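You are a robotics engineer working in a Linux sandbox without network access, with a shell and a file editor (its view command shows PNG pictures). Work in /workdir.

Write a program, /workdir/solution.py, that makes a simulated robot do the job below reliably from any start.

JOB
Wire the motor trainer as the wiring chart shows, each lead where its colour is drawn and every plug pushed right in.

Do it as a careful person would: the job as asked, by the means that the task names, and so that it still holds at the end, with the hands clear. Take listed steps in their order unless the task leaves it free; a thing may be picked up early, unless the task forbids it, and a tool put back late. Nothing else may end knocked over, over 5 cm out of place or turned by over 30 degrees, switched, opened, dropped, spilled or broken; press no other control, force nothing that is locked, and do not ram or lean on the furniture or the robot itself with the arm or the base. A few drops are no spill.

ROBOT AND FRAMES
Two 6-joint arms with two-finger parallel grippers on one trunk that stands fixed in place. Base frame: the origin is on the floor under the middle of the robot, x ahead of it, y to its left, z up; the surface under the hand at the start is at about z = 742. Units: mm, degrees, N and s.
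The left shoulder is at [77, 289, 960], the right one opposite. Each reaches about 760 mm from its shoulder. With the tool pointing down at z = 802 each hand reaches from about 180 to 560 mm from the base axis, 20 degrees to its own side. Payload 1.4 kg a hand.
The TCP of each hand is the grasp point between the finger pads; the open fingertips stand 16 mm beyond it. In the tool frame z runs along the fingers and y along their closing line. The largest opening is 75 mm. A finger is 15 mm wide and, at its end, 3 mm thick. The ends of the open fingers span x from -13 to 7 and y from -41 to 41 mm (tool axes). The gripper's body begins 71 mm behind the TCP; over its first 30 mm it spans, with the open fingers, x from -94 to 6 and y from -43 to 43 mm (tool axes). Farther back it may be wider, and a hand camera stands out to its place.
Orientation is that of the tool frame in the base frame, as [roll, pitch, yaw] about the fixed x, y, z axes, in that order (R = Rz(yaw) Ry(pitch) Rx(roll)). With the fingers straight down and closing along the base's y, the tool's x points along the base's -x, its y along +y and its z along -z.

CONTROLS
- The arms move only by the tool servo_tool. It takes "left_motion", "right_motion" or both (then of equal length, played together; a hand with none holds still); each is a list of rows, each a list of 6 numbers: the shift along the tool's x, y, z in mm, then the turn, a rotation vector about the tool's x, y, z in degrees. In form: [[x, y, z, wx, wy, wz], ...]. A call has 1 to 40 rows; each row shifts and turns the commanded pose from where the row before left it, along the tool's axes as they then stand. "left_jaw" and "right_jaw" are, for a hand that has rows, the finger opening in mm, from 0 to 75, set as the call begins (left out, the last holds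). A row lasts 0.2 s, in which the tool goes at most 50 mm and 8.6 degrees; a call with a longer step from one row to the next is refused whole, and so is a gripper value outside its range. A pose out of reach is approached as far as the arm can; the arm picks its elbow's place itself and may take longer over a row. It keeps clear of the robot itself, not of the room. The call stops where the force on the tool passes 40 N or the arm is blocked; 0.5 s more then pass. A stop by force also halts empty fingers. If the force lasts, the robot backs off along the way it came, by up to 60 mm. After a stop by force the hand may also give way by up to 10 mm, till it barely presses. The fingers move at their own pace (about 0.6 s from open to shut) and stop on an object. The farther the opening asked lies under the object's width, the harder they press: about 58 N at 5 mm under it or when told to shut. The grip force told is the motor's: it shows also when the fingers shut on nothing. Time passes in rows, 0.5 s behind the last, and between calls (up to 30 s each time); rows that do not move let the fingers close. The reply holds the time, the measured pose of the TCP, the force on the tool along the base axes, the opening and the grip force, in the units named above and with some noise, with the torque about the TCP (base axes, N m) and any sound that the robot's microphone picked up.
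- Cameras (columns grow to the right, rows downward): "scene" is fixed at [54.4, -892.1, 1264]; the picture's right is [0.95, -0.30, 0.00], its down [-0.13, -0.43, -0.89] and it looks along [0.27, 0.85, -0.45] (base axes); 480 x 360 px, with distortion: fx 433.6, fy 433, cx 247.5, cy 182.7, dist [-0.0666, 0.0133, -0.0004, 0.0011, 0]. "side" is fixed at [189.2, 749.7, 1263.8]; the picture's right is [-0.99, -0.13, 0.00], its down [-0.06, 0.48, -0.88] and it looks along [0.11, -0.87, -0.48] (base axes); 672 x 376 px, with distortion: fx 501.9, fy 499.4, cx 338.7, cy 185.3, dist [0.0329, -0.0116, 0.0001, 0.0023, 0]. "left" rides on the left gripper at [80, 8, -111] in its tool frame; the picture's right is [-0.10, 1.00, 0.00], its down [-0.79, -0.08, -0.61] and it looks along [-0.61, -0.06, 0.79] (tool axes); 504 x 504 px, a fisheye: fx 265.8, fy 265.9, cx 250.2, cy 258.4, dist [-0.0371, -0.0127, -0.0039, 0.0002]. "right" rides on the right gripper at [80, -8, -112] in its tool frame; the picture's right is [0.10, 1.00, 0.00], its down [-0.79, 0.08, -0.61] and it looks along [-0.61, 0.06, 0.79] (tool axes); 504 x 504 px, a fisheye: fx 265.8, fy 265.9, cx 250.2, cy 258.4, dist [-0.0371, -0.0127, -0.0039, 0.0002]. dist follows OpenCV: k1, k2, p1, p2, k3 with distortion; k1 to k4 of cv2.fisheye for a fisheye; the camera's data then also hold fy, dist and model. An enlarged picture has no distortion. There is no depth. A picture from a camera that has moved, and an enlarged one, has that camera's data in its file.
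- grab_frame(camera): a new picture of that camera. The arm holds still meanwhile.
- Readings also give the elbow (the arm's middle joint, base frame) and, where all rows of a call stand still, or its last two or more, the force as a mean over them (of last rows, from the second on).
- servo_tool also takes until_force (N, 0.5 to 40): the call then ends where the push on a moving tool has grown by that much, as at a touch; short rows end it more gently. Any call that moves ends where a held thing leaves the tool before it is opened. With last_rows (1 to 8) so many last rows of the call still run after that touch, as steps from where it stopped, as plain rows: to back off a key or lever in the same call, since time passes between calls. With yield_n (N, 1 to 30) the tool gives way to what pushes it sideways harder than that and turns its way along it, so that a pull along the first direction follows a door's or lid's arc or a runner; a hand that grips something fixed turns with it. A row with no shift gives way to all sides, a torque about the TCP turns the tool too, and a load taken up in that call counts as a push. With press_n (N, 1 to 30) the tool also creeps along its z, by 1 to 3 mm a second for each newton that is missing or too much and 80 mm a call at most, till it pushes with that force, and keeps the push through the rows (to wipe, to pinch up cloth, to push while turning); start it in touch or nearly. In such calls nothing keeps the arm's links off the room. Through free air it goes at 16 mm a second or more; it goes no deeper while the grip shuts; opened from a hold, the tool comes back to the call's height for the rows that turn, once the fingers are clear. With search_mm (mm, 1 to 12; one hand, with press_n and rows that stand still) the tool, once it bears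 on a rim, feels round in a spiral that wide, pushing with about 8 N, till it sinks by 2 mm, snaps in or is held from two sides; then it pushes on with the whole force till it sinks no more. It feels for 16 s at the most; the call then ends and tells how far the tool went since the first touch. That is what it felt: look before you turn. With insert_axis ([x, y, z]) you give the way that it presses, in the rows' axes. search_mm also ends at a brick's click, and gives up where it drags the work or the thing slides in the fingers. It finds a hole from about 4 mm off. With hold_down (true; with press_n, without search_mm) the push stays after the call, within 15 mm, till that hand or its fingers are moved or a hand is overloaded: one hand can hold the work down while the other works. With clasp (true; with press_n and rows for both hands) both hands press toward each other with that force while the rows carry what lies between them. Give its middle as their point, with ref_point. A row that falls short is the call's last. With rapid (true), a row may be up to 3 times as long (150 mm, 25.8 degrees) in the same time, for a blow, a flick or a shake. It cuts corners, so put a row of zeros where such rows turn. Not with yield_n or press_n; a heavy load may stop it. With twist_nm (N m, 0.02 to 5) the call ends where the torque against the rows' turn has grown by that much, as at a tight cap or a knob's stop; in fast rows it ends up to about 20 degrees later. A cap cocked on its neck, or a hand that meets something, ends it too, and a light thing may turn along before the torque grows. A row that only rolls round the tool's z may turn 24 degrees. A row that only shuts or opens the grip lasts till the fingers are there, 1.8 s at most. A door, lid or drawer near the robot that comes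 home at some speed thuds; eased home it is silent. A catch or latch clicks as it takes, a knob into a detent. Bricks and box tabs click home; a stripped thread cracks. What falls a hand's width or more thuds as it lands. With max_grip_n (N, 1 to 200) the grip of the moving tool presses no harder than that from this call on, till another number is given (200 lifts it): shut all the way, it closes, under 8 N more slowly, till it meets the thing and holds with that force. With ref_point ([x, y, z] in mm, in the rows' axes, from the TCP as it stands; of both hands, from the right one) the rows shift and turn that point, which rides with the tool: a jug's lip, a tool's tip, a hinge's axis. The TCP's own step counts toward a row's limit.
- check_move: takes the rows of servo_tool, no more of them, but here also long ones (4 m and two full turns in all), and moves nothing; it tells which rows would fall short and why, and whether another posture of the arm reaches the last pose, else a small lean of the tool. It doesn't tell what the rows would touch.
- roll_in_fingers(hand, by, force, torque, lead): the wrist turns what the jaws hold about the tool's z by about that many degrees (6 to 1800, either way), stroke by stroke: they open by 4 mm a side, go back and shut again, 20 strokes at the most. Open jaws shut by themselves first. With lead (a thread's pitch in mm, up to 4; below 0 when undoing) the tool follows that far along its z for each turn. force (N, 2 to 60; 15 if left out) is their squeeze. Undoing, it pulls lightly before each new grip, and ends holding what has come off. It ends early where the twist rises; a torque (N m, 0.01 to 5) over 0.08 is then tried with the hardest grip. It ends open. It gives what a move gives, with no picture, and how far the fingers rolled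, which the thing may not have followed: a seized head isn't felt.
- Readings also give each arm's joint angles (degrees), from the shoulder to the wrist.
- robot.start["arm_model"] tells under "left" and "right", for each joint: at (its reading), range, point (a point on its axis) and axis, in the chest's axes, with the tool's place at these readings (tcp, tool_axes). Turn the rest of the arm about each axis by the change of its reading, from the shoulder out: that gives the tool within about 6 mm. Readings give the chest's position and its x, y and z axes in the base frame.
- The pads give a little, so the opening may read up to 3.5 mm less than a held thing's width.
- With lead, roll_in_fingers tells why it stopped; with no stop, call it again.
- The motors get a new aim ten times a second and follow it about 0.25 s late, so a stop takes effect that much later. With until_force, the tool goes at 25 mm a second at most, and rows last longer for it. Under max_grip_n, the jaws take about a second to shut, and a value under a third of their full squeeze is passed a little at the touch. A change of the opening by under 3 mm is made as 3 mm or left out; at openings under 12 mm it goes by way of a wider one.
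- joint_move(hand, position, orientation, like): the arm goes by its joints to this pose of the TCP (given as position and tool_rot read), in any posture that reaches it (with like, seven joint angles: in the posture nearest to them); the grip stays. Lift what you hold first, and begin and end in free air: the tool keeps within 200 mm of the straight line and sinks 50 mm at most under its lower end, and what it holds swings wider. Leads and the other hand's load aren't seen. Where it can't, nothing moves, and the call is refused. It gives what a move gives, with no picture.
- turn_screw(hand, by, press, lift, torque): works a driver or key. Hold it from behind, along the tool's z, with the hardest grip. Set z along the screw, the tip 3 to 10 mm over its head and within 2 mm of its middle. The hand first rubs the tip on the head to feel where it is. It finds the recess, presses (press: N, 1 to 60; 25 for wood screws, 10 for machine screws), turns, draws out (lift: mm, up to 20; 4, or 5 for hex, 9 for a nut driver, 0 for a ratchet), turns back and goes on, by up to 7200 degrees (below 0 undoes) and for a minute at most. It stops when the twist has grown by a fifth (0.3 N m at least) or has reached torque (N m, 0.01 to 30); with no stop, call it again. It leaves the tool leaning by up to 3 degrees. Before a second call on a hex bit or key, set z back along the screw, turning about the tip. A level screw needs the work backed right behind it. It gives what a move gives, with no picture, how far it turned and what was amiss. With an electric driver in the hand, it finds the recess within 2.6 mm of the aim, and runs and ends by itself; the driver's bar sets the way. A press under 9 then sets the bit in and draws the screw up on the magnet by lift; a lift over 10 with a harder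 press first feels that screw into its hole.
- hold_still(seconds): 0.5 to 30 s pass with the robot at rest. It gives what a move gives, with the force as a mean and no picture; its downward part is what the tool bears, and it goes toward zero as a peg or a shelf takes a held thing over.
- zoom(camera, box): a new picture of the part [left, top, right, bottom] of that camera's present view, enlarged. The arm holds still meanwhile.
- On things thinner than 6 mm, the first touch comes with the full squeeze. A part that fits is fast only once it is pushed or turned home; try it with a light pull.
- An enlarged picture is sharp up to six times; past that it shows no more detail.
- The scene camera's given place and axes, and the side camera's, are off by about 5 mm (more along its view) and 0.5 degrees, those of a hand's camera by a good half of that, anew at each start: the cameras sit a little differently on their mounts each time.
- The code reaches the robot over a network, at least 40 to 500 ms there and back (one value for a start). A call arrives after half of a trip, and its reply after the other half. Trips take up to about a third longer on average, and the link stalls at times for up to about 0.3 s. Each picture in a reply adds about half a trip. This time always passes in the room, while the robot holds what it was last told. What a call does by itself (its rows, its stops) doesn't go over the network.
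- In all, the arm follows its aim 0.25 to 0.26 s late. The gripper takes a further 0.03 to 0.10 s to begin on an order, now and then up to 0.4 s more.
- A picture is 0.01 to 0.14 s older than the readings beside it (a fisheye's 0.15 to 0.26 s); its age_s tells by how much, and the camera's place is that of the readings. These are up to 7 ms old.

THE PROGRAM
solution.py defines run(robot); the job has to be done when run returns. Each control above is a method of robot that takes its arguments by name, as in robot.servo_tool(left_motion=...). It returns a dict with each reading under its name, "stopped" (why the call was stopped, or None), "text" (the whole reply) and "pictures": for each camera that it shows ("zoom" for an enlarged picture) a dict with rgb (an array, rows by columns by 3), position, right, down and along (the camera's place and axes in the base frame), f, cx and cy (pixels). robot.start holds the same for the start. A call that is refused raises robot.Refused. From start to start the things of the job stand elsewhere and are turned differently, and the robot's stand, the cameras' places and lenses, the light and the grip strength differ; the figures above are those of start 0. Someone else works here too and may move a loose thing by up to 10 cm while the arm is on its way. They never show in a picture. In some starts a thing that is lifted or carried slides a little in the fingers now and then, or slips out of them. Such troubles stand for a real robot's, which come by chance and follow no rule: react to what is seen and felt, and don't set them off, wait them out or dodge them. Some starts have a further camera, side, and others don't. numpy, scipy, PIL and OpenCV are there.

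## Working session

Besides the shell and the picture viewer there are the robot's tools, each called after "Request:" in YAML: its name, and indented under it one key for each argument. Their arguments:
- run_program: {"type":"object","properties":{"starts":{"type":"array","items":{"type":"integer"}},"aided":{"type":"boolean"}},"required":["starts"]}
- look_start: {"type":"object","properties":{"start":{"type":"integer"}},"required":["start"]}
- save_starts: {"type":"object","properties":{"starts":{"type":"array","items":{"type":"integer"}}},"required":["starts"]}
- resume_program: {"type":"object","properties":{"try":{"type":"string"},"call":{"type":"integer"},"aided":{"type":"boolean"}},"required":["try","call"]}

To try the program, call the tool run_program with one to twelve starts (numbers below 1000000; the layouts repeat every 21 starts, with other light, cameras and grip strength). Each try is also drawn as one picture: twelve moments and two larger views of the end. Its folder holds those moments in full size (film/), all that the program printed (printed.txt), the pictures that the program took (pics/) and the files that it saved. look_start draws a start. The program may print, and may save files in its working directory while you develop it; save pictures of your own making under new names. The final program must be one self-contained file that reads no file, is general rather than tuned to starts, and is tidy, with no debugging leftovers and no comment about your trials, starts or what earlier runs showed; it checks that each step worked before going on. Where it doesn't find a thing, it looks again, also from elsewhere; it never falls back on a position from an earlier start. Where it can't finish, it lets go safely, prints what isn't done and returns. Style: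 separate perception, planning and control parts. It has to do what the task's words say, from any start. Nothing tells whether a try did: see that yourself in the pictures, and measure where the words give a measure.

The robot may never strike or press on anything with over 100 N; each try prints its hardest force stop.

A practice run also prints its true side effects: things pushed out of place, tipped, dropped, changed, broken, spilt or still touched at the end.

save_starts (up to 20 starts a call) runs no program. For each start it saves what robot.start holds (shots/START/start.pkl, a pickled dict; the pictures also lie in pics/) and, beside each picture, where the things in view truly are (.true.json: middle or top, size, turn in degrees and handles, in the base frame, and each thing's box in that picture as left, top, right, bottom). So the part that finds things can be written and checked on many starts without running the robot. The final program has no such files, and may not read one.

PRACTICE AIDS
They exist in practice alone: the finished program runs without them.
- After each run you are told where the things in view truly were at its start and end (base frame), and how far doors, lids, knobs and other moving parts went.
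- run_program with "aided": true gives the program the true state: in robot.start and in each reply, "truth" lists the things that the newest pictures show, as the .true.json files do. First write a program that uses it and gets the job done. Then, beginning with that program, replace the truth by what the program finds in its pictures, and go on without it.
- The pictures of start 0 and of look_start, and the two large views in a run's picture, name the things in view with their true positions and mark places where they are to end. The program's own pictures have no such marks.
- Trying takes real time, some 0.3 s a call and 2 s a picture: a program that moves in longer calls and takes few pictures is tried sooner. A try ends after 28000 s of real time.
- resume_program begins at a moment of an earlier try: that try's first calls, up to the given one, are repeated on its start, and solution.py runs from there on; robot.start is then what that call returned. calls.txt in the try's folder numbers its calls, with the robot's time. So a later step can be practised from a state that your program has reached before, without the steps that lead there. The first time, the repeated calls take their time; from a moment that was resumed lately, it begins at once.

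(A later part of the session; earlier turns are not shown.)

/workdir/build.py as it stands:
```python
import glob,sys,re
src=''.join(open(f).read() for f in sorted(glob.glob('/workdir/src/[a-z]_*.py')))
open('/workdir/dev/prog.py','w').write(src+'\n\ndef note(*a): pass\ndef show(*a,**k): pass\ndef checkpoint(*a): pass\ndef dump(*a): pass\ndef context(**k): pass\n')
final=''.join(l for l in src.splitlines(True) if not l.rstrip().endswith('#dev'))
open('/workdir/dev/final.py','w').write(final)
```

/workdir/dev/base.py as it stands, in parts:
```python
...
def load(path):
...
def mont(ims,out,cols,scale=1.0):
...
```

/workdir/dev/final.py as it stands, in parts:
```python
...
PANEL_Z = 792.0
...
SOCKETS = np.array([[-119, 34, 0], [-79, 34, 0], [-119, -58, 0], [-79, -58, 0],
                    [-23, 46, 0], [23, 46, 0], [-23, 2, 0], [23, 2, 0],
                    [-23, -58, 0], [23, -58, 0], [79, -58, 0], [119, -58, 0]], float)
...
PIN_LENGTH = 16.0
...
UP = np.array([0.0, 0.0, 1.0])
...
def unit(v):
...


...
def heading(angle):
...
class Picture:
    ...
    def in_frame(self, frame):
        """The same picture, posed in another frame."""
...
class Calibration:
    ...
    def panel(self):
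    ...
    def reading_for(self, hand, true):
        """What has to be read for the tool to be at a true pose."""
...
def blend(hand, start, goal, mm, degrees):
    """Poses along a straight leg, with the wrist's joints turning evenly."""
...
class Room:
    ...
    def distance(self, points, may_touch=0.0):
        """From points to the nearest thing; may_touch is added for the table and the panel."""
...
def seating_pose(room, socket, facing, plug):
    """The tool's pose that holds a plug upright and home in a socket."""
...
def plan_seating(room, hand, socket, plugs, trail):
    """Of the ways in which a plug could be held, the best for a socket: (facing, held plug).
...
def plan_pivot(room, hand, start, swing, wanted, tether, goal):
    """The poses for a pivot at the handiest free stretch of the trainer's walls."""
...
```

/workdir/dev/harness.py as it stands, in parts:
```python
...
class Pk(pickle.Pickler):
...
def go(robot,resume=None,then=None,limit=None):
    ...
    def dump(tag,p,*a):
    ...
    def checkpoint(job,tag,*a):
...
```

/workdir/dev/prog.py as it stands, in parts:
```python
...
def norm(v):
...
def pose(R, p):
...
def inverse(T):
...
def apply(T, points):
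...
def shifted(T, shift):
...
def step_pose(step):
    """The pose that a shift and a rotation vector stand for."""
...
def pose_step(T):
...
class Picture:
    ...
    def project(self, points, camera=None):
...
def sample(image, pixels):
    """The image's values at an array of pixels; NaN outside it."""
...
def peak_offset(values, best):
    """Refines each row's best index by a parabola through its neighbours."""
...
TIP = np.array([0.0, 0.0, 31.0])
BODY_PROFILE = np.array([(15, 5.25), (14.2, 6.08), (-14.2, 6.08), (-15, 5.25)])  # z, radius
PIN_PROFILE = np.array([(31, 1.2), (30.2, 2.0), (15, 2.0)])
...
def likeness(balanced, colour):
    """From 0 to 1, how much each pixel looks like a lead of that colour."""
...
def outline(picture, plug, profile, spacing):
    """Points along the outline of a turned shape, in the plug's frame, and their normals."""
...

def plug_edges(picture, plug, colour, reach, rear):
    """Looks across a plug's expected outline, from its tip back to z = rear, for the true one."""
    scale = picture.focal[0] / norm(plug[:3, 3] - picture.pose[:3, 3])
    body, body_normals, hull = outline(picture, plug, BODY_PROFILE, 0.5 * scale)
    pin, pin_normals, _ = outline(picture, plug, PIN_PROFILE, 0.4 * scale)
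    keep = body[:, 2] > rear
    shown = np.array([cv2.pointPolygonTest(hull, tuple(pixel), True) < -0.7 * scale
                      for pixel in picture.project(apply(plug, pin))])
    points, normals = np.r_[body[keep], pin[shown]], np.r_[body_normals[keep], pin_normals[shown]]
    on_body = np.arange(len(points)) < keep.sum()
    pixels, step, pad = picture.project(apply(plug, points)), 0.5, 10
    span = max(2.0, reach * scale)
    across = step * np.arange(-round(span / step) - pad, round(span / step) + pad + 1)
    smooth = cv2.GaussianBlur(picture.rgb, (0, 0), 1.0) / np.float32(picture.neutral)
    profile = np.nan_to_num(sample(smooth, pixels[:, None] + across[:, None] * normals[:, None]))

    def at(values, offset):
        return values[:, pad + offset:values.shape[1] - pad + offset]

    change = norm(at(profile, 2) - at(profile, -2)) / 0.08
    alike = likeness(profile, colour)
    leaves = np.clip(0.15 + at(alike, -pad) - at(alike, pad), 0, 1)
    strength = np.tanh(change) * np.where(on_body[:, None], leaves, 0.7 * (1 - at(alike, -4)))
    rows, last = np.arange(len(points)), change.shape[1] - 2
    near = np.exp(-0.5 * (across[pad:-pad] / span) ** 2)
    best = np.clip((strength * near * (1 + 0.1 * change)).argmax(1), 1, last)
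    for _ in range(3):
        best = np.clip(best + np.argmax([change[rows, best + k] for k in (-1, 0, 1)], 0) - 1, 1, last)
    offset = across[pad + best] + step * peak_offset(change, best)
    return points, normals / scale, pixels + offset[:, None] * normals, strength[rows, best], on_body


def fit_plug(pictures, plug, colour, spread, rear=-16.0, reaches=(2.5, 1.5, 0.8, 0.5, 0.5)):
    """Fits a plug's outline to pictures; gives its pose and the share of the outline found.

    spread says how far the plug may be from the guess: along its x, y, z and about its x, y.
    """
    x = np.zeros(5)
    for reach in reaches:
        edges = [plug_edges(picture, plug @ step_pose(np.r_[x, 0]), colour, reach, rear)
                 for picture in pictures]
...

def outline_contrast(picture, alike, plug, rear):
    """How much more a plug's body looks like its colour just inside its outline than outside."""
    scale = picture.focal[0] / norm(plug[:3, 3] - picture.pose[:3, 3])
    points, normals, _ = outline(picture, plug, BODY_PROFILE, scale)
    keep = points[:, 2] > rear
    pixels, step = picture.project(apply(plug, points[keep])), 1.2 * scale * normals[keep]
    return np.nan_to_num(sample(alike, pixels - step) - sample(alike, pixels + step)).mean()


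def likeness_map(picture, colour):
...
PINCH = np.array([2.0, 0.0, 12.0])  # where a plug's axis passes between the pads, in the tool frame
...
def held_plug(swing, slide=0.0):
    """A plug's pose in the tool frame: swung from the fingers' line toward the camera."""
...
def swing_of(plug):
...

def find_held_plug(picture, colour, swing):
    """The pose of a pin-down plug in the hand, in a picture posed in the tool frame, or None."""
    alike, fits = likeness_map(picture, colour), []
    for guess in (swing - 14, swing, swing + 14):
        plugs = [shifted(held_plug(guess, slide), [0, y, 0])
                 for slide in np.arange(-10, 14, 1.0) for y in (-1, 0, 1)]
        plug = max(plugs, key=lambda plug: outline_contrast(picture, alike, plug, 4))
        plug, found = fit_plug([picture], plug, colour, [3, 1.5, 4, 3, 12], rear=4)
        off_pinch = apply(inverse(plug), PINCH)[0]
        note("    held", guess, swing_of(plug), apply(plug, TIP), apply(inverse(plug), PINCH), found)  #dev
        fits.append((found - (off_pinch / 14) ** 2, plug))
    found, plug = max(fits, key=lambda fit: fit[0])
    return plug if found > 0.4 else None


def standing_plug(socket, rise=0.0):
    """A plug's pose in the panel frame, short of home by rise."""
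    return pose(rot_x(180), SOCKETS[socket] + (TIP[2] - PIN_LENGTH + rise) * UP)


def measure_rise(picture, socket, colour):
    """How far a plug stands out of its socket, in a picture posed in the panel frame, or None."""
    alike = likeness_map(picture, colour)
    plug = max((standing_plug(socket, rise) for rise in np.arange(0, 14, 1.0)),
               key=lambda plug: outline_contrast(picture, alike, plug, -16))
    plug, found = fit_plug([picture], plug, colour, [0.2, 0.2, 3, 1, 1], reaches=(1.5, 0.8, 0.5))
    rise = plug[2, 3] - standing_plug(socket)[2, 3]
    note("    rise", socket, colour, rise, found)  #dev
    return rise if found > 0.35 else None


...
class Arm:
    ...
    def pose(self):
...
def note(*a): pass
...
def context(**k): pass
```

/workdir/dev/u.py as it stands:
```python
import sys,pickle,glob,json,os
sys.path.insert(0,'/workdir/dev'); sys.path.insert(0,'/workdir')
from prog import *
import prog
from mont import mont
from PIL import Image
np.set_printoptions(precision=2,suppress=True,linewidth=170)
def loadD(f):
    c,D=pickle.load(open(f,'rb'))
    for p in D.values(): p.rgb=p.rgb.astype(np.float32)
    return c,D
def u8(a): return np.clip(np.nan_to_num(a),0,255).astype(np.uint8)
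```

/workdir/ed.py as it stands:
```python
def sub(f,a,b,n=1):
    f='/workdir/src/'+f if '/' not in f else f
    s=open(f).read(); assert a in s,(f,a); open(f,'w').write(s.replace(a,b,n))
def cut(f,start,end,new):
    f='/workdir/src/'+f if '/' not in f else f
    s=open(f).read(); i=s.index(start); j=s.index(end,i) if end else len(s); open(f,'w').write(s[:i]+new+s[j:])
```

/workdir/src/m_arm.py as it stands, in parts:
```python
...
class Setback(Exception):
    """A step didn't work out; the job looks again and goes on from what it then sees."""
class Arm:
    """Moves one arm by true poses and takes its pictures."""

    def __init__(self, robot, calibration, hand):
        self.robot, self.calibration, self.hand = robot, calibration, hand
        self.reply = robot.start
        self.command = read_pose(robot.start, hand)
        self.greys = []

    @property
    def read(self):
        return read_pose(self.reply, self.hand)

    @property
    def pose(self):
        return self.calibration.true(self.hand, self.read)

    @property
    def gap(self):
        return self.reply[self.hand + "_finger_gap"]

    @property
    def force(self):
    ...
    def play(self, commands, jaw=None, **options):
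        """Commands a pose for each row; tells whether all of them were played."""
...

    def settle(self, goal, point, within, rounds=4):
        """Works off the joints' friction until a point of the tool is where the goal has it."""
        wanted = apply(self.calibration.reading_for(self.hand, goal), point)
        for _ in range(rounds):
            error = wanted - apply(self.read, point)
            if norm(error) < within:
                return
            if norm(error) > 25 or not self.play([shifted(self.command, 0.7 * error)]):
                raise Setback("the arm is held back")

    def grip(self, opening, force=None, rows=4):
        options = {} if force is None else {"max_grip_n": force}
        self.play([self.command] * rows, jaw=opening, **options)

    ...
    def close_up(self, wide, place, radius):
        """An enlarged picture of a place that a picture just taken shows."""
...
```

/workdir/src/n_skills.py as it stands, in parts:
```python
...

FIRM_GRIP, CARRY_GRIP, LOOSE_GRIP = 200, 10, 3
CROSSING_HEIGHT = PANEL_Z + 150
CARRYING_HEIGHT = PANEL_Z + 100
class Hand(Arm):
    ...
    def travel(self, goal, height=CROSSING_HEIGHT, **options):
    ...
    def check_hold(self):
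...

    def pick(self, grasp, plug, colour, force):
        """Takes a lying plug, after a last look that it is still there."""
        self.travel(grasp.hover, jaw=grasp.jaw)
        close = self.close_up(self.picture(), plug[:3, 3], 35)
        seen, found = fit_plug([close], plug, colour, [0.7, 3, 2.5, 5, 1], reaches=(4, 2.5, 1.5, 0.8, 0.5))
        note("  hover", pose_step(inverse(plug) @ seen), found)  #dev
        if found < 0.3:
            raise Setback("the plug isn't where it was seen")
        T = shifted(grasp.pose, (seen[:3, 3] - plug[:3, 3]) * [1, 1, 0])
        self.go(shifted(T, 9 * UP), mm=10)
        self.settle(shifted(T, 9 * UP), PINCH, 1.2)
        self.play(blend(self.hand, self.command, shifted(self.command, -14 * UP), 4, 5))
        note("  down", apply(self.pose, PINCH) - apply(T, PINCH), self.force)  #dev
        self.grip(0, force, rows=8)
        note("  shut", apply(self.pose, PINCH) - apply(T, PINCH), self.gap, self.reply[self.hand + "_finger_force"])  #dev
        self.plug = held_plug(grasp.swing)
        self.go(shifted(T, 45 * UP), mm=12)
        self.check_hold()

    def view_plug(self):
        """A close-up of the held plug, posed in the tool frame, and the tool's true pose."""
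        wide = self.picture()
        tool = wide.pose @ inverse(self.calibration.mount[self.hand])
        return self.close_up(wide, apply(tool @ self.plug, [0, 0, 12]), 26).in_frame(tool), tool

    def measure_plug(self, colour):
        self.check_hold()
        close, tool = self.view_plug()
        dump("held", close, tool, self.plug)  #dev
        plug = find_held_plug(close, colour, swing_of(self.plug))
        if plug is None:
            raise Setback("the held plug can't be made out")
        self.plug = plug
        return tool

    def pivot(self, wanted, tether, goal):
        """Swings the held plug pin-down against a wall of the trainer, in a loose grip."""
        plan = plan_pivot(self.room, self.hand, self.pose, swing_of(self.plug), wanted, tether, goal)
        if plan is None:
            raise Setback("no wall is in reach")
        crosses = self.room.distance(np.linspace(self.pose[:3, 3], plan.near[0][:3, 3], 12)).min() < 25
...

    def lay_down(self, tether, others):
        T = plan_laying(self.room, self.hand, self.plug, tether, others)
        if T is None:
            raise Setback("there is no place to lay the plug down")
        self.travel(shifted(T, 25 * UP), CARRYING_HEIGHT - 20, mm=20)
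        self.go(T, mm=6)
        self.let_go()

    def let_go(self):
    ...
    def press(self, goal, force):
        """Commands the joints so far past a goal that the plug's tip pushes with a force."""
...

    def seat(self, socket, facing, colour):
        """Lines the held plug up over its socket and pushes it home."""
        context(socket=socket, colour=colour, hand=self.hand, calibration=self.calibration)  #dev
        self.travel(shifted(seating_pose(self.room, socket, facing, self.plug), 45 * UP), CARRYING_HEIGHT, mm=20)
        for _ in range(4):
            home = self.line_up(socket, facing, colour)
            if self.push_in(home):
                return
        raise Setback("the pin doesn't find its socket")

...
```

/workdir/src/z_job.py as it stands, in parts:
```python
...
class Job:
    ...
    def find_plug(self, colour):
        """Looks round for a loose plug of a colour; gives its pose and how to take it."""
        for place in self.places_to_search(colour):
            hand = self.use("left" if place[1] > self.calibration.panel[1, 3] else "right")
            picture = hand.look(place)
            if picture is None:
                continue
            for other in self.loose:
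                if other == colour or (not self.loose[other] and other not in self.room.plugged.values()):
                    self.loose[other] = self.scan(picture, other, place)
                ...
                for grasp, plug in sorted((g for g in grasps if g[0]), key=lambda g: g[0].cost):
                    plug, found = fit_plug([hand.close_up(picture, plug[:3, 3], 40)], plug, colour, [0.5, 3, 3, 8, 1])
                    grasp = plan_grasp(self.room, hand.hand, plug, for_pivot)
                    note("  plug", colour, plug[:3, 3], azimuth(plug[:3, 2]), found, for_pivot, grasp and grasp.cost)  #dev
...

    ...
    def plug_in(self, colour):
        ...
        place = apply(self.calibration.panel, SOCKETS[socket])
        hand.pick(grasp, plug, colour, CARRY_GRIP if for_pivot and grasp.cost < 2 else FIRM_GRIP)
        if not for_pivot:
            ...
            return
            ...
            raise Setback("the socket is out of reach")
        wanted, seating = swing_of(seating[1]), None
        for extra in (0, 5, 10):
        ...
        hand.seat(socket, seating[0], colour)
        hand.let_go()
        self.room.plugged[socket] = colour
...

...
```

View /workdir/v/a.png

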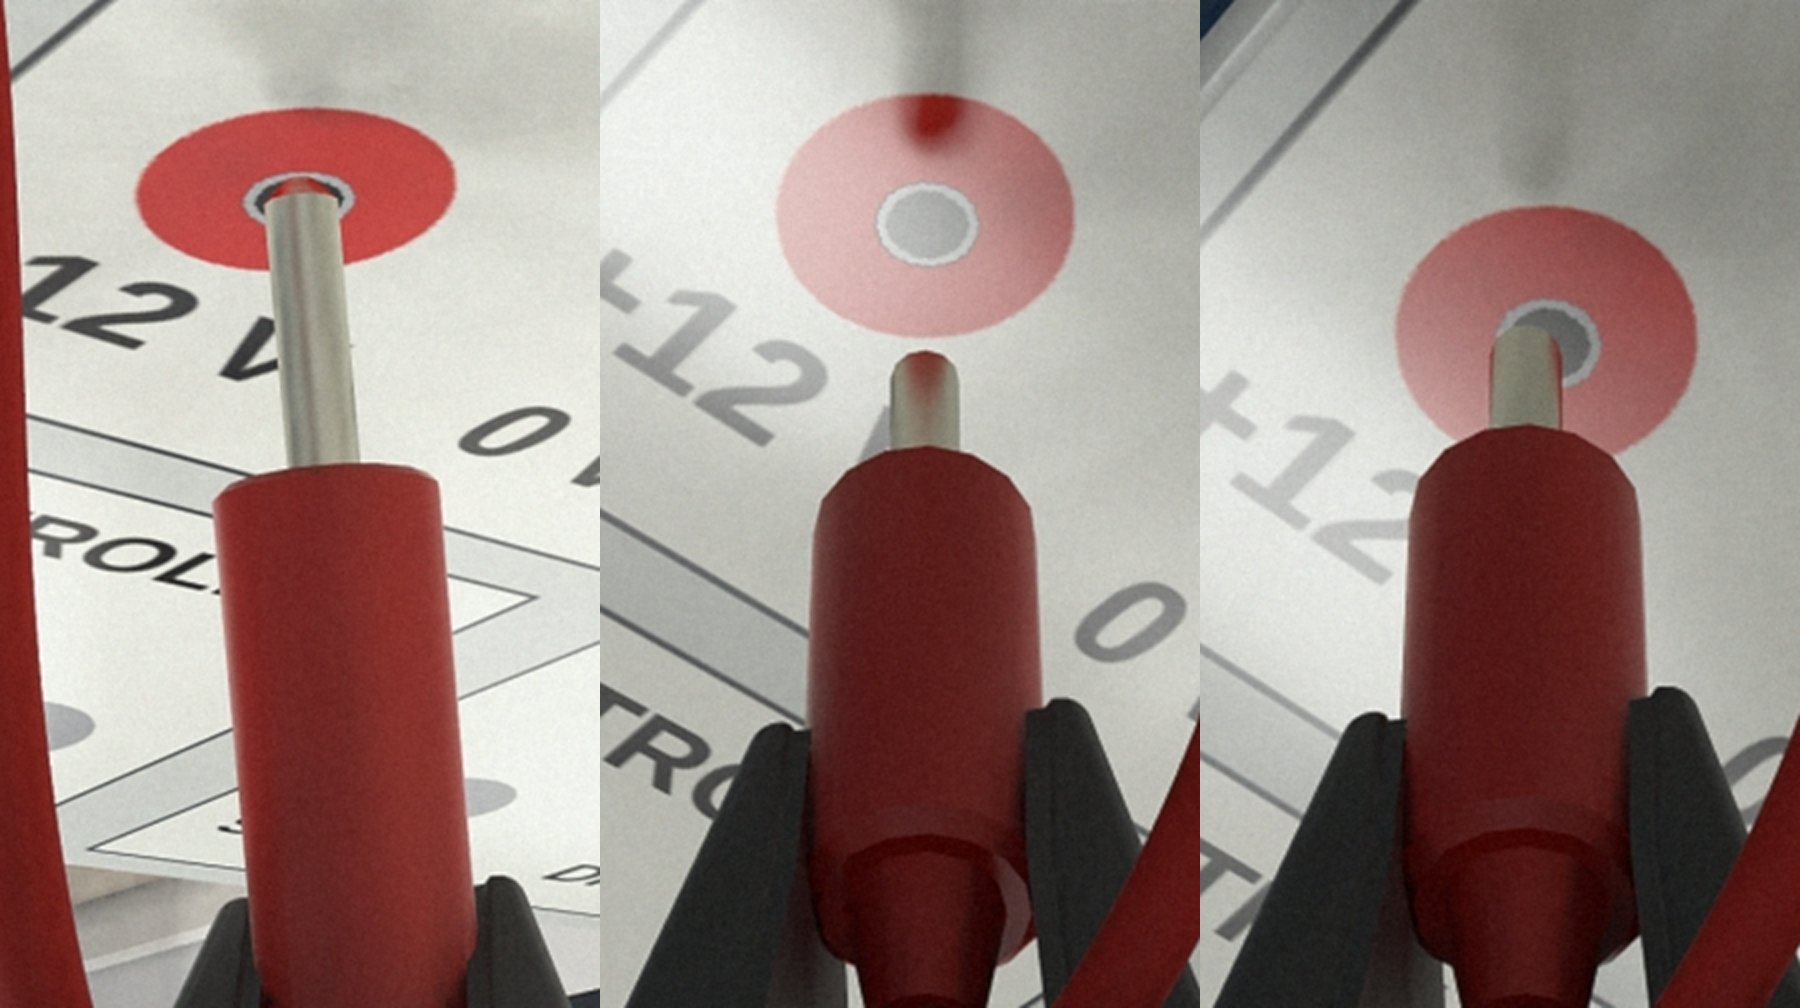

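```bash
cd /workdir; python3 - <<'E'
from ed import *
cut('d_plugs.py','def plug_edges','def outline_contrast','''def plug_edges(picture, plug, colour, reach, rear):
    """Looks across a plug's expected outline, from its tip back to z = rear, for the true one."""
    scale = picture.focal[0] / norm(plug[:3, 3] - picture.pose[:3, 3])
    body, body_normals, hull = outline(picture, plug, BODY_PROFILE, 0.5 * scale)
    pin, pin_normals, _ = outline(picture, plug, PIN_PROFILE, 0.4 * scale)
    keep = body[:, 2] > rear
    shown = np.array([cv2.pointPolygonTest(hull, tuple(pixel), True) < -0.7 * scale
                      for pixel in picture.project(apply(plug, pin))])
    points, normals = np.r_[body[keep], pin[shown]], np.r_[body_normals[keep], pin_normals[shown]]
    on_body = np.arange(len(points)) < keep.sum()
    pixels, step = picture.project(apply(plug, points)), 0.5
    span, pad = max(2.0, reach * scale), max(6, round(1.4 * scale / step))
    across = step * np.arange(-round(span / step) - pad, round(span / step) + pad + 1)
    smooth = cv2.GaussianBlur(picture.rgb, (0, 0), 1.0) / np.float32(picture.neutral)
    profile = np.nan_to_num(sample(smooth, pixels[:, None] + across[:, None] * normals[:, None]))

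    def at(values, offset):
        return values[:, pad + offset:values.shape[1] - pad + offset]

    change = norm(at(profile, 2) - at(profile, -2)) / 0.08
    alike = likeness(profile, colour)
    leaves = np.clip(0.3 + at(alike, -pad) - at(alike, pad), 0, 1)
    strength = np.tanh(change) * np.where(on_body[:, None], leaves, 0.7 - 0.5 * at(alike, -pad))
    rows, last = np.arange(len(points)), change.shape[1] - 2
    near = np.exp(-0.5 * (across[pad:-pad] / span) ** 2)
    best = np.clip((strength * near * (1 + 0.2 * change)).argmax(1), 1, last)
    for _ in range(3):
        best = np.clip(best + np.argmax([change[rows, best + k] for k in (-1, 0, 1)], 0) - 1, 1, last)
    offset = across[pad + best] + step * peak_offset(change, best)
    return points, normals / scale, pixels + offset[:, None] * normals, strength[rows, best], on_body


@dataclass
class Fit:
    """A plug's fitted pose, the shares of its outline that were found, and how unlikely it is."""
    plug: np.ndarray
    body: float
    tip: float
    surprise: float


def fit_plug(pictures, expected, colour, spread, start=None, rear=-16.0, reaches=(2.5, 1.5, 0.8, 0.5, 0.4)):
    """Fits a plug's outline to pictures.

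    spread says how far the plug may be from the expected pose: along x, y, z and about x, y.
    """
    x = np.zeros(5) if start is None else pose_step(inverse(expected) @ start)[:5]
    prior = 1 / np.square(spread)
    for reach in reaches:
        edges = [plug_edges(picture, expected @ step_pose(np.r_[x, 0]), colour, reach, rear)
                 for picture in pictures]

        def gaps(x):
            moved = expected @ step_pose(np.r_[x, 0])
            return np.concatenate([((picture.project(apply(moved, points)) - seen) * normals).sum(1)
                                   for picture, (points, normals, seen, _, _) in zip(pictures, edges)])

        points, weight, on_body = (np.concatenate([edge[i] for edge in edges]) for i in (0, 3, 4))
        for _ in range(4):
            gap = gaps(x)
            trust = weight / (1 + (gap / (0.25 * reach)) ** 2) / (0.6 * reach) ** 2 / len(pictures)
            J = np.array([gaps(x + d) - gap for d in np.eye(5) * 0.01]).T / 0.01
            x = x - np.linalg.solve(J.T * trust @ J + np.diag(prior), J.T @ (trust * gap) + prior * x)
    found, on_tip = (np.abs(gaps(x)) < 0.25) & (weight > 0.2), points[:, 2] > TIP[2] - 1
    plug = expected @ step_pose(np.r_[x, 0])
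    show("fit", pictures, plug, edges, found)  #dev
    return Fit(plug, found[on_body].mean(), found[on_tip].sum() / max(on_tip.sum(), 1), prior @ x ** 2)


''')
cut('d_plugs.py','def find_held_plug','def standing_plug','''def find_held_plug(pictures, colour, swing):
    """The pose of a pin-down plug in the hand, from pictures posed in the tool frame, or None."""
    alike, fits = likeness_map(pictures[-1], colour), []
    for slide in (-6, -3, 0, 3, 6):
        plugs = [shifted(held_plug(guess, slide), [0, y, 0]) for guess in range(-12, 64, 2) for y in (-1, 0, 1)]
        plug = max(plugs, key=lambda plug: outline_contrast(pictures[-1], alike, plug, 2))
        fit = fit_plug(pictures, held_plug(swing_of(plug)), colour, [3, 1.5, 3, 3, 15], plug, rear=2)
        note("    held", slide, swing_of(plug), swing_of(fit.plug), apply(fit.plug, TIP), apply(inverse(fit.plug), PINCH), fit.body, fit.tip, fit.surprise)  #dev
        fits.append(fit)
    fit = max(fits, key=lambda fit: fit.body + 0.4 * fit.tip - fit.surprise / 40
              - ((swing_of(fit.plug) - swing) / 60) ** 2)
    return fit.plug if fit.body > 0.45 else None


''')
sub('d_plugs.py','''    plug, found = fit_plug([picture], plug, colour, [0.2, 0.2, 3, 1, 1], reaches=(1.5, 0.8, 0.5))
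    rise = plug[2, 3] - standing_plug(socket)[2, 3]
    note("    rise", socket, colour, rise, found)  #dev
    return rise if found > 0.35 else None''','''    fit = fit_plug([picture], plug, colour, [0.2, 0.2, 3, 1, 1], reaches=(1.5, 0.8, 0.5))
    rise = fit.plug[2, 3] - standing_plug(socket)[2, 3]
    note("    rise", socket, colour, rise, fit.body)  #dev
    return rise if fit.body > 0.35 else None''')
E
python3 build.py; cat > dev/t10.py <<'E'
from u import *
import prog,time
prog.note=print
ims=[]
def show(kind,pics,plug,edges,found):
    p=pics[0]; im=u8(p.rgb).copy()
    for u,ok in zip(p.project(apply(plug,edges[0][0])),found): cv2.circle(im,tuple(np.int32(u*16)),14,(0,255,255) if ok else (255,0,255),-1,8,4)
    ims.append(im[30:450,130:380])
prog.show=show
for n in ('d0053_held','d0057_held','d0105_held','d0110_held'):
    d=pickle.load(open('/workdir/runs/019_start0/fits/%s.pkl'%n,'rb')); p=d['pic']; p.rgb=p.rgb.astype(np.float32)
    t=time.time(); print(n); r=find_held_plug([p],'red',20); print('->',swing_of(r),apply(r,TIP),time.time()-t)
mont(ims[5:],'/workdir/v/a.png',5)
E
cd dev; python3 t10.py 2>&1 | sed 's/\([0-9]\.[0-9][0-9]\)[0-9]*/\1/g'
```

```text
d0053_held
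    held -6 50.0 47.69 [32.49 -0.42 30.27] [-7.01 -0.2  -3.84] 0.74 0.53 7.03
    held -3 50.0 53.09 [35.53 -0.22 29.51] [-6.13 -0.12 -6.33] 0.72 0.71 5.16
    held 0 52.0 56.03 [38.21 -0.12 29.81] [-5.46 -0.05 -8.99] 0.72 0.71 4.22
    held 3 52.0 57.69 [40.9  -0.07 30.78] [ -4.92   0.   -11.91] 1.0 0.0 5.51
    held 6 46.0 57.35 [40.79 -0.09 30.93] [ -4.99  -0.01 -11.88] 1.0 0.0 7.16
-> 53.09 [35.53 -0.22 29.51] 0.36
d0057_held
    held -6 46.0 42.72 [31.07 -0.52 32.  ] [-7.79 -0.26 -3.41] 0.68 0.69 8.53
    held -3 46.0 47.43 [33.94 -0.35 31.49] [-7.26 -0.22 -5.71] 0.71 0.53 6.86
    held 0 46.0 51.40 [36.87 -0.23 31.42] [-6.57 -0.19 -8.37] 0.72 0.57 6.16
    held 3 48.00 54.94 [40.06 -0.12 31.81] [ -5.65  -0.12 -11.54] 0.94 0.71 6.52
    held 6 44.0 56.02 [40.35 -0.08 31.5 ] [ -5.25  -0.08 -11.7 ] 0.97 0.92 7.64
-> 56.02 [40.35 -0.08 31.5 ] 0.35
d0105_held
    held -6 44.0 33.69 [19.89  0.39 42.97] [ 2.3   0.09 -4.69] 0.75 0.30 3.20
    held -3 20.0 8.62 [ 9.89 -0.29 48.83] [-2.29 -0.18 -6.59] 1.0 1.0 0.86
    held 0 12.0 8.63 [ 9.84 -0.3  48.95] [-2.2  -0.17 -6.71] 1.0 1.0 0.62
    held 3 4.0 8.64 [ 9.79 -0.31 49.06] [-2.14 -0.16 -6.81] 1.0 1.0 1.16
    held 6 2.0 8.64 [ 9.78 -0.31 49.1 ] [-2.11 -0.16 -6.85] 1.0 1.0 1.41
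-> 8.63 [ 9.84 -0.3  48.95] 0.32
d0110_held
    held -6 -10.0 -6.09 [ 1.78 -0.42 48.21] [-3.63 -0.12 -5.03] 0.65 0.0 3.05
    held -3 18.0 11.56 [11.18  0.03 48.03] [-1.77 -0.12 -6.13] 1.0 0.61 0.64
    held 0 10.0 10.89 [10.89 -0.02 48.18] [-1.89 -0.14 -6.21] 1.0 0.53 0.82
    held 3 6.00 10.23 [10.62 -0.06 48.29] [-2.04 -0.16 -6.25] 1.0 0.64 1.19
    held 6 2.0 9.84 [10.47 -0.09 48.36] [-2.13 -0.18 -6.27] 1.0 0.71 1.75
-> 9.84 [10.47 -0.09 48.36] 0.33
```

```bash
cd /workdir; python3 - <<'E'
from ed import *
sub('d_plugs.py','for slide in (-6, -3, 0, 3, 6):','for slide in (-6, -3, 0, 3, 6, 9):')
sub('d_plugs.py','return fit.plug if fit.body > 0.45 else None','return fit if fit.body > 0.45 else None')
sub('d_plugs.py','''"""The pose of a pin-down plug in the hand, from pictures posed in the tool frame, or None."""''','''"""The fit of a pin-down plug in the hand, from pictures posed in the tool frame, or None."""''')
cut('m_arm.py','    def settle(self','    def grip','''    def descend(self, goal, point, heights):
        """Comes straight down over a goal, and works off the joints' friction on the way."""
        for height in heights:
            wanted = self.calibration.reading_for(self.hand, shifted(goal, height * UP))
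            error = apply(wanted, point) - apply(self.read, point)
            note("      desc", height, -error)  #dev
            step = shifted(self.command, error * [0.7, 0.7, 1])
            if norm(error) > 30 or not self.play(blend(self.hand, self.command, step, 6, 3)):
                raise Setback("the arm is held back")

''')
cut('n_skills.py','FIRM_GRIP, CARRY','CROSSING_HEIGHT','FIRM_GRIP, LOOSE_GRIP = 200, 4\n')
cut('n_skills.py','    def pick(self','    def lay_down','''    def pick(self, grasp, plug, colour, force):
        """Takes a lying plug, after a last look that it is still there."""
        self.travel(grasp.hover, jaw=grasp.jaw)
        close = self.close_up(self.picture(), plug[:3, 3], 35)
        fit = fit_plug([close], plug, colour, [2, 3, 1.5, 5, 4], reaches=(4, 2.5, 1.5, 0.8, 0.5))
        note("  hover", pose_step(inverse(plug) @ fit.plug), fit.body)  #dev
        if fit.body < 0.4:
            raise Setback("the plug isn't where it was seen")
        T = shifted(grasp.pose, fit.plug[:3, 3] - plug[:3, 3])
        self.go(shifted(T, 14 * UP), mm=10)
        self.descend(T, PINCH, (8, 3, -2))
        note("  down", apply(self.pose, PINCH) - apply(T, PINCH), self.force)  #dev
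        for _ in range(3):
            self.grip(0, force, rows=10)
            note("  shut", apply(self.pose, PINCH) - apply(T, PINCH), self.gap, self.squeeze)  #dev
            if self.squeeze < force + 5:
                break
            self.grip(self.gap + 7)
        self.grip(0, rows=1)
        self.plug = held_plug(grasp.swing)
        self.go(shifted(T, 45 * UP), mm=12)
        self.check_hold()

    def sighted_pose(self):
        """The tool's true pose as a new picture shows it, and that picture."""
        wide = self.picture()
        return wide.pose @ inverse(self.calibration.mount[self.hand]), wide

    def measure_plug(self, colour):
        """Measures how the held plug sits; tells whether its tip was made out too."""
        self.check_hold()
        tool, wide = self.sighted_pose()
        close = self.close_up(wide, apply(tool @ self.plug, [0, 0, 14]), 28).in_frame(tool)
        dump("held", close, tool, self.plug)  #dev
        fit = find_held_plug([close], colour, swing_of(self.plug))
        if fit is not None:
            self.plug = fit.plug
            note("  holds", swing_of(fit.plug), apply(fit.plug, TIP), apply(inverse(fit.plug), PINCH), fit.body, fit.tip)  #dev
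        return fit is not None and fit.tip > 0.4

    def pivot(self, wanted, tether, goal):
        """Swings the held plug pin-down against a wall of the trainer, in a loose grip."""
        plan = plan_pivot(self.room, self.hand, self.pose, swing_of(self.plug), wanted, tether, goal)
        if plan is None:
            raise Setback("no wall is in reach")
        crosses = self.room.distance(np.linspace(self.pose[:3, 3], plan.near[0][:3, 3], 12)).min() < 25
        self.travel(plan.near[0], CARRYING_HEIGHT if crosses else plan.near[0][2, 3], mm=20)
        self.go(plan.near[1], mm=10)
        note("  loose", self.gap, self.squeeze)  #dev
        self.check_hold()
        push = 1.2
        for stage in plan.along:
            for _ in range(3):
                self.press(stage, push * plan.inward)
                lag = (apply(stage, PINCH) - apply(self.pose, PINCH)) @ plan.inward
                note("    push", push, "lag", lag, pose_step(inverse(stage) @ self.pose), self.force)  #dev
                push = np.clip(push + 0.18 * lag, 0, 4.5)
                if lag < 3:
                    break
            else:
                self.go(plan.away, mm=8)
                raise Setback("the plug doesn't swing in the fingers")
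        self.grip(0, FIRM_GRIP)
        self.go(plan.away, mm=8)
        self.plug = held_plug(wanted - np.clip(1.6 * lag, -15, 60))
        self.check_hold()

''')
cut('n_skills.py','    def seat(self',None,'''    def present(self, socket, facing, colour):
        """Brings the held plug over its socket and measures it there."""
        context(socket=socket, colour=colour, hand=self.hand, calibration=self.calibration)  #dev
        T = shifted(seating_pose(self.room, socket, facing, self.plug), (PIN_LENGTH + 16) * UP)
        self.travel(T, CARRYING_HEIGHT, mm=20)
        return self.measure_plug(colour)

    def seat(self, socket, facing, colour):
        """Feels for the socket with the pin, and pushes the plug home."""
        for attempt, ahead in enumerate((0, 0, 1.5, -1.5, 0, 3, -3, 0)):
            if attempt in (4, 7):
                self.present(socket, facing, colour)
            over = shifted(seating_pose(self.room, socket, facing, self.plug),
                           ahead * heading(facing) + PIN_LENGTH * UP)
            self.go(shifted(over, 13 * UP), mm=8, degrees=3)
            tool, _ = self.sighted_pose()
            note("  line", attempt, pose_step(inverse(self.pose) @ tool))  #dev
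            over = over @ inverse(tool) @ self.pose
            if self.probe(over):
                return self.push_home(over)
            self.learn_depth(socket)
            self.go(shifted(over, 8 * UP), mm=6)
        raise Setback("the pin doesn't find its socket")

    def depth(self, over):
        """How far the plug's tip is under the panel."""
        tip = apply(self.plug, TIP)
        note("    tip", apply(self.pose, tip) - apply(over, tip), self.force, self.reply.get("heard"))  #dev
        return (apply(over, tip) - apply(self.pose, tip))[2]

    def probe(self, over):
        """Sets the pin down lightly; tells whether it slides into the socket."""
        self.descend(over, apply(self.plug, TIP), (8, 5, 2.5, 0, -3.5))
        self.depth(over)  #dev
        self.press(shifted(over, -7 * UP), -2 * UP)
        return self.depth(over) > 4.5

    def learn_depth(self, socket):
        """With its tip on the panel, corrects how far from the camera the plug is held."""
        tool, _ = self.sighted_pose()
        tip = apply(tool @ self.plug, TIP)
        sight = unit(apply(self.plug, TIP) - self.calibration.mount[self.hand][:3, 3])
        farther = (PANEL_Z - tip[2]) / (tool[:3, :3] @ sight)[2]
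        if abs(farther) < 8:
            self.plug = shifted(self.plug, farther * sight)
        note("  missed", farther, apply(inverse(self.calibration.panel) @ tool @ self.plug, TIP) - SOCKETS[socket])  #dev

    def push_home(self, over):
        """Pushes harder and harder; tells whether the plug was heard to snap in."""
        for depth, force in ((12, 8), (16, 14), (16, 20), (16, 26), (16, 31), (16, 36)):
            played = self.press(shifted(over, -depth * UP), -force * UP)
            self.depth(over)  #dev
            snapped = "snap" in str(self.reply.get("heard"))
            if snapped or not played:
                break
        self.press(self.pose, 0 * UP)
        self.depth(over)  #dev
        tool, wide = self.sighted_pose()  #dev
        dump("home", self.close_up(wide, apply(tool @ self.plug, [0, 0, 14]), 28).in_frame(tool), tool, self.plug)  #dev
        return snapped
''')
sub('m_arm.py','''    @property
    def force(self):''','''    @property
    def squeeze(self):
        return self.reply[self.hand + "_finger_force"]

    @property
    def force(self):''')
sub('z_job.py','''                    plug, found = fit_plug([hand.close_up(picture, plug[:3, 3], 40)], plug, colour, [0.5, 3, 3, 8, 1])
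''','''                    fit = fit_plug([hand.close_up(picture, plug[:3, 3], 40)], plug, colour, [0.5, 3, 3, 8, 1])
                    plug, found = fit.plug, fit.body
''')
sub('z_job.py','CARRY_GRIP if for_pivot and grasp.cost < 2 else FIRM_GRIP','LOOSE_GRIP if for_pivot else FIRM_GRIP')
cut('z_job.py','        wanted, seating = swing_of','        hand.let_go()','''        hand.pivot(swing_of(seating[1]), tether, place)
        for _ in range(3):
            seating = plan_seating(self.room, hand.hand, socket, [hand.plug], trail)
            if seating is None or not 3 < swing_of(hand.plug) < 45:
                raise Setback("the plug isn't held pin-down")
            note("  seat", socket, "swing", swing_of(hand.plug), "facing", seating[0])  #dev
            if hand.present(socket, seating[0], colour) and abs(swing_of(hand.plug) - swing_of(seating[1])) < 12:
                break
        checkpoint(self, "present", colour)  #dev
        hand.seat(socket, seating[0], colour)
''')
E
python3 build.py; cat > solution.py <<'E'
import sys; sys.path.insert(0,'/workdir/dev')
import harness
def run(robot): harness.go(robot,resume='/workdir/runs/018_start0/ck/0025.pkl',limit=4)
E
```

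```text
(no output)
```

Request:
resume_program:
  try: "018_start0"
  call: 25

```text
start 0: the program ran to its end; ended at 379 s after 221 calls; force stops 0; side effects: none; picture: runs/020_start0/film.png
truly, at the start (base frame, mm): red patch lead middle [292.0, 246.0, 745.0]; red plug middle [250.0, 156.0, 748.0], turned 162.0 degrees; red plug middle [290.0, 151.0, 748.0], turned 164.0 degrees; black patch lead middle [350.0, 220.0, 745.0]; black plug middle [329.0, 126.0, 748.0], turned -4.0 degrees; black plug middle [371.0, 125.0, 748.0], turned 2.0 degrees; yellow patch lead middle [534.0, 247.0, 745.0]; yellow plug middle [467.0, 177.0, 748.0], turned -29.0 degrees; yellow plug middle [503.0, 155.0, 748.0], turned -29.0 degrees; green patch lead middle [274.0, -375.0, 745.0]; green plug middle [234.0, -287.0, 748.0], turned -169.0 degrees; green plug middle [275.0, -278.0, 748.0], turned 13.0 degrees; blue patch lead middle [358.0, -416.0, 745.0]; blue plug middle [352.0, -319.0, 748.0], turned -9.0 degrees; blue plug middle [393.0, -326.0, 748.0], turned 170.0 degrees; orange patch lead middle [425.0, -369.0, 745.0]
truly, at the end (base frame, mm): red patch lead middle [393.0, 29.0, 838.0]; red plug middle [437.0, -47.0, 803.0], turned -90.0 degrees; red plug middle [415.0, 47.0, 803.0], turned -136.0 degrees; black patch lead middle [488.0, 42.0, 843.0]; black plug middle [420.0, 8.0, 811.0], turned -129.0 degrees; black plug middle [453.0, 98.0, 755.0], turned -119.0 degrees; yellow patch lead middle [534.0, 247.0, 745.0]; yellow plug middle [467.0, 177.0, 748.0], turned -29.0 degrees; yellow plug middle [503.0, 155.0, 748.0], turned -29.0 degrees; green patch lead middle [274.0, -375.0, 745.0]; green plug middle [234.0, -287.0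, 748.0], turned -169.0 degrees; green plug middle [275.0, -278.0, 748.0], turned 13.0 degrees; blue patch lead middle [358.0, -416.0, 745.0]; blue plug middle [352.0, -319.0, 748.0], turned -9.0 degrees; blue plug middle [393.0, -326.0, 748.0], turned 170.0 degrees; orange patch lead middle [425.0, -369.0, 745.0]
  return _methods._mean(a, axis=axis, dtype=dtype,
  ret = um.true_divide(
```

```bash
cd /workdir; ./lg 020 | grep -vE "scan| held |desc"
```

```text
 25 == plug red t=50 {}
 29 plug red [284.2 162.1 748.1] -103.48 0.89 True 0.0
 32 hover [-2.5 -1.4 -2. 0. -0.4 0. ] 0.9
 36 down [0.8 -0.1 0.4] [-0.9 1.3 4.6]
 37 shut [0.7 -0.4 0.4] 11.5 7.1
 39 == picked red t=77 {}
 41 loose 11.5 6.7
 42 push 1.2 lag 1.76 [1.9 -0.6 -1.7 0.1 0.4 -0.1] [2.1 -0.8 -0.8]
 43 push 1.52 lag -1.82 [-1.8 0.1 0.4 -0.2 0.1 0. ] [2.6 -2.3 -0.7]
 44 push 1.19 lag -2.39 [-1.8 -0.9 2.1 0. 0.5 -0.1] [1.5 -0.5 -0.4]
 45 push 0.76 lag 0.5 [1.6 -1.8 1.6 0.1 0.9 -0.1] [0.2 -0.2 1.1]
 47 seat 0 swing 19.2 facing -124.66
 50 holds 15.86 [15.4 -0.1 50. ] [-2.5 -0.2 -9.3] 1.0 1.0
 50 == present red t=96 {}
 52 line 0 [2.2 -0.9 0.3 0.1 0. -0. ]
 57 tip [0.4 -0.7 -1. ] [1.1 0.5 2.7] None
 58 tip [0.2 0.1 -4.4] [0.6 0.2 3.3] None
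 59 missed -4.25 [-1.8 2.4 -0. ]
 62 line 1 [2.1 -0.8 0.2 -0.1 -0. 0. ]
 67 tip [0.7 -0.8 3.4] [2.3 -1.3 7.6] None
 68 tip [0.4 -0.4 3. ] [-1. 0.8 5.9] None
 69 missed 5.78 [2.9 -2.3 -0. ]
 72 line 2 [-0.1 -0.6 0.6 -0. -0. 0.2]
 77 tip [0.8 -0.4 -1.9] [-0.3 0.1 0.8] None
 78 tip [0.3 -0.3 -4.9] [-0.1 0.7 2.8] None
 79 tip [-0.1 -0.6 -11.3] [0.5 0.5 8.4] None
 80 tip [-0.6 -0.6 -14.5] [1.1 -0.1 14.6] None
 81 tip [-0.9 0.3 -20.2] [0.3 -1. 18.3] snap
 82 tip [0.6 -0.4 -16.4] [3.9 -1.4 3.3] None
 88 rise 0 red 0.0 0.0
 88 == plug red t=140 {0: 'red'}
 93 plug red [269.6 148.2 748.8] 173.59 0.82 False 9.5
 96 hover [-2.3 0.1 0.8 -1.4 5.4 -0. ] 0.83
 100 down [-0.1 -0.1 -2.5] [-1.4 1.3 2.1]
 101 shut [-0.5 0.3 -2.9] 11.2 57.6
 107 == plug red t=177 {0: 'red'}
 110 plug red [383.9 198.3 748.6] -140.82 0.75 True 4.63
 113 hover [-1.2 -2.8 0. -3.4 -5.8 0. ] 0.4
 117 down [0. -0.3 0.7] [-1.7 0.3 2.9]
 118 shut [2.7 -1.1 -0.6] 11.5 7.8
 120 == picked red t=204 {0: 'red'}
 122 loose 11.5 7.8
 123 push 1.2 lag 1.38 [1.3 -0.4 -0. -0.4 0.6 -0.1] [-1.1 2.9 0.3]
 124 push 1.45 lag 0.9 [0.8 -0.7 1.8 -0.4 0.9 -0.1] [2.4 -1.2 0.2]
 125 push 1.61 lag 0.81 [1.5 -1.4 2.4 -0.6 1.4 0.1] [0.7 -0.5 -0.7]
 126 push 1.76 lag 1.6 [3.2 -1.4 1.9 -0.3 1.5 -0.5] [1.5 0.3 -0.8]
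 128 seat 4 swing 17.45 facing -11.87
 131 holds 13.86 [10.2 -0.2 48.3] [0.7 -0.1 -6.2] 0.98 1.0
 131 == present red t=226 {0: 'red'}
 133 line 0 [1.1 -0.4 -0.7 -0.1 0. 0.1]
 138 tip [0.6 -0.3 -0.6] [3.7 -3.3 2.8] None
 139 tip [0.1 -0.1 -4.3] [-0.7 1. 2.6] None
 140 missed -4.94 [-1.3 -2.7 -0. ]
 143 line 1 [1.4 -0.6 -0.4 -0. 0. 0.1]
 148 tip [-0.5 -0.9 3.6] [2.9 -3.6 6.5] None
 149 tip [-1.6 -1.6 3.3] [-4.2 3.1 3.7] None
 150 missed 5.58 [2.9 1.8 -0. ]
 153 line 2 [0.7 1.2 0.4 -0.1 0.1 -0.1]
 158 tip [-0.3 1. -2.8] [0.8 -1.2 -0.5] None
 159 tip [-0.8 0.8 -5.6] [3.6 -1.8 1.6] None
 160 tip [-2. 0.6 -12.6] [-6.5 5.4 6.2] None
 161 tip [-2.2 0.5 -14.9] [0.5 -0.7 15.9] None
 162 tip [-3.1 0.1 -17.1] [0.3 0.6 20.3] None
 163 tip [-5.5 1.8 -24.5] [-0.4 0.2 23.4] snap
 164 tip [-2.2 0.3 -17.2] [1.6 -0.9 2.5] None
 170 rise 4 red 0.35 0.9
 170 == plug black t=276 {0: 'red', 4: 'red'}
 173 plug black [324.7 139.5 747.4] -92.3 0.92 True 0.0
 176 hover [-1.1 0.8 -0. 0.7 1.9 -0. ] 0.73
 180 down [-0.5 0.1 -0.3] [-2.8 0.7 6. ]
 181 shut [0.2 -0.2 -0.1] 11.5 6.6
 183 == picked black t=299 {0: 'red', 4: 'red'}
 185 loose 11.5 6.4
 186 push 1.2 lag 4.81 [4.4 -2.2 1.5 0.3 1.2 -0.2] [-1. 2.6 0.8]
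 187 push 2.07 lag 0.88 [0.6 -1.8 1.3 0. 0.5 -0.1] [-0.1 2.7 -0.5]
 188 push 2.22 lag -4.24 [-4. -1.1 1.8 -0.1 -0.1 -0.1] [3.5 -1.6 -1.5]
 189 push 1.46 lag -2.11 [-1.1 -1.8 3.1 -0.3 0.7 0. ] [2.1 -0.1 -0.6]
 190 push 1.08 lag -0.14 [1.6 -1.5 2.6 -0.3 0.8 -0. ] [1.4 0.1 1. ]
 192 seat 1 swing 20.22 facing -138.32
 195 holds 21.26 [17.6 0.1 48.5] [-1.3 0.1 -8.6] 1.0 0.69
 195 == present black t=320 {0: 'red', 4: 'red'}
 197 line 0 [0.1 -0.3 0.1 -0.1 0.1 0.3]
 202 tip [0.7 0.1 0.1] [-0.8 0.8 3.6] None
 203 tip [-0.6 -1. -0.2] [-1.6 1.8 5.2] None
 204 missed 0.67 [-0.5 -0.5 0. ]
 207 line 1 [2. -0.5 -0.1 -0.3 0.1 0.1]
 212 tip [-0.3 0.7 -0.3] [-2.2 1.4 0. ] None
 213 tip [-0.8 -0.4 -1.1] [1.2 1.1 4.9] None
 214 missed 0.07 [-0.8 -1.1 -0. ]
 217 line 2 [0.4 -0.6 0.5 -0. 0. 0.2]
 222 tip [0.2 -0.8 -0.6] [2. -2. 2.9] None
 223 tip [-0.4 -1.3 -1.2] [2. 0.4 5.2] None
 224 missed 0.02 [0.3 -1. 0. ]
 227 line 3 [0.5 -0.2 0.6 -0.1 0. 0.3]
 232 tip [1.3 0.5 -2. ] [-0.6 -0.1 0.6] None
 233 tip [0.7 -2.4 -5.4] [2.3 -1.3 3.5] None
 234 tip [0.1 -2.1 -9.2] [-1.3 1. 8.5] None
 235 tip [0.1 -2.2 -10.7] [-0.6 0.5 16.8] None
 236 tip [0.1 -1.6 -11.9] [0.2 -0.4 20. ] None
 237 tip [-1.6 -0.5 -14.9] [-0.9 1.2 27. ] None
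 238 tip [-2.9 1.1 -20.1] [-2.7 0.5 28.7] None
 239 STOP left stopped in row 6 (left hand): the arm was blocked; the commanded pose is now the measured one [-0.5 0.4 2.7]
 239 tip [-0. -1.7 -9.2] [-0.5 0.4 2.7] None
 240 tip [0.5 -2.1 -9.1] [-1.1 1.1 3.5] None
 246 rise 1 black 6.68 0.92
 246 == plug black t=378 {0: 'red', 4: 'red', 1: 'black'}
 246 END real 484 cpu 18
```

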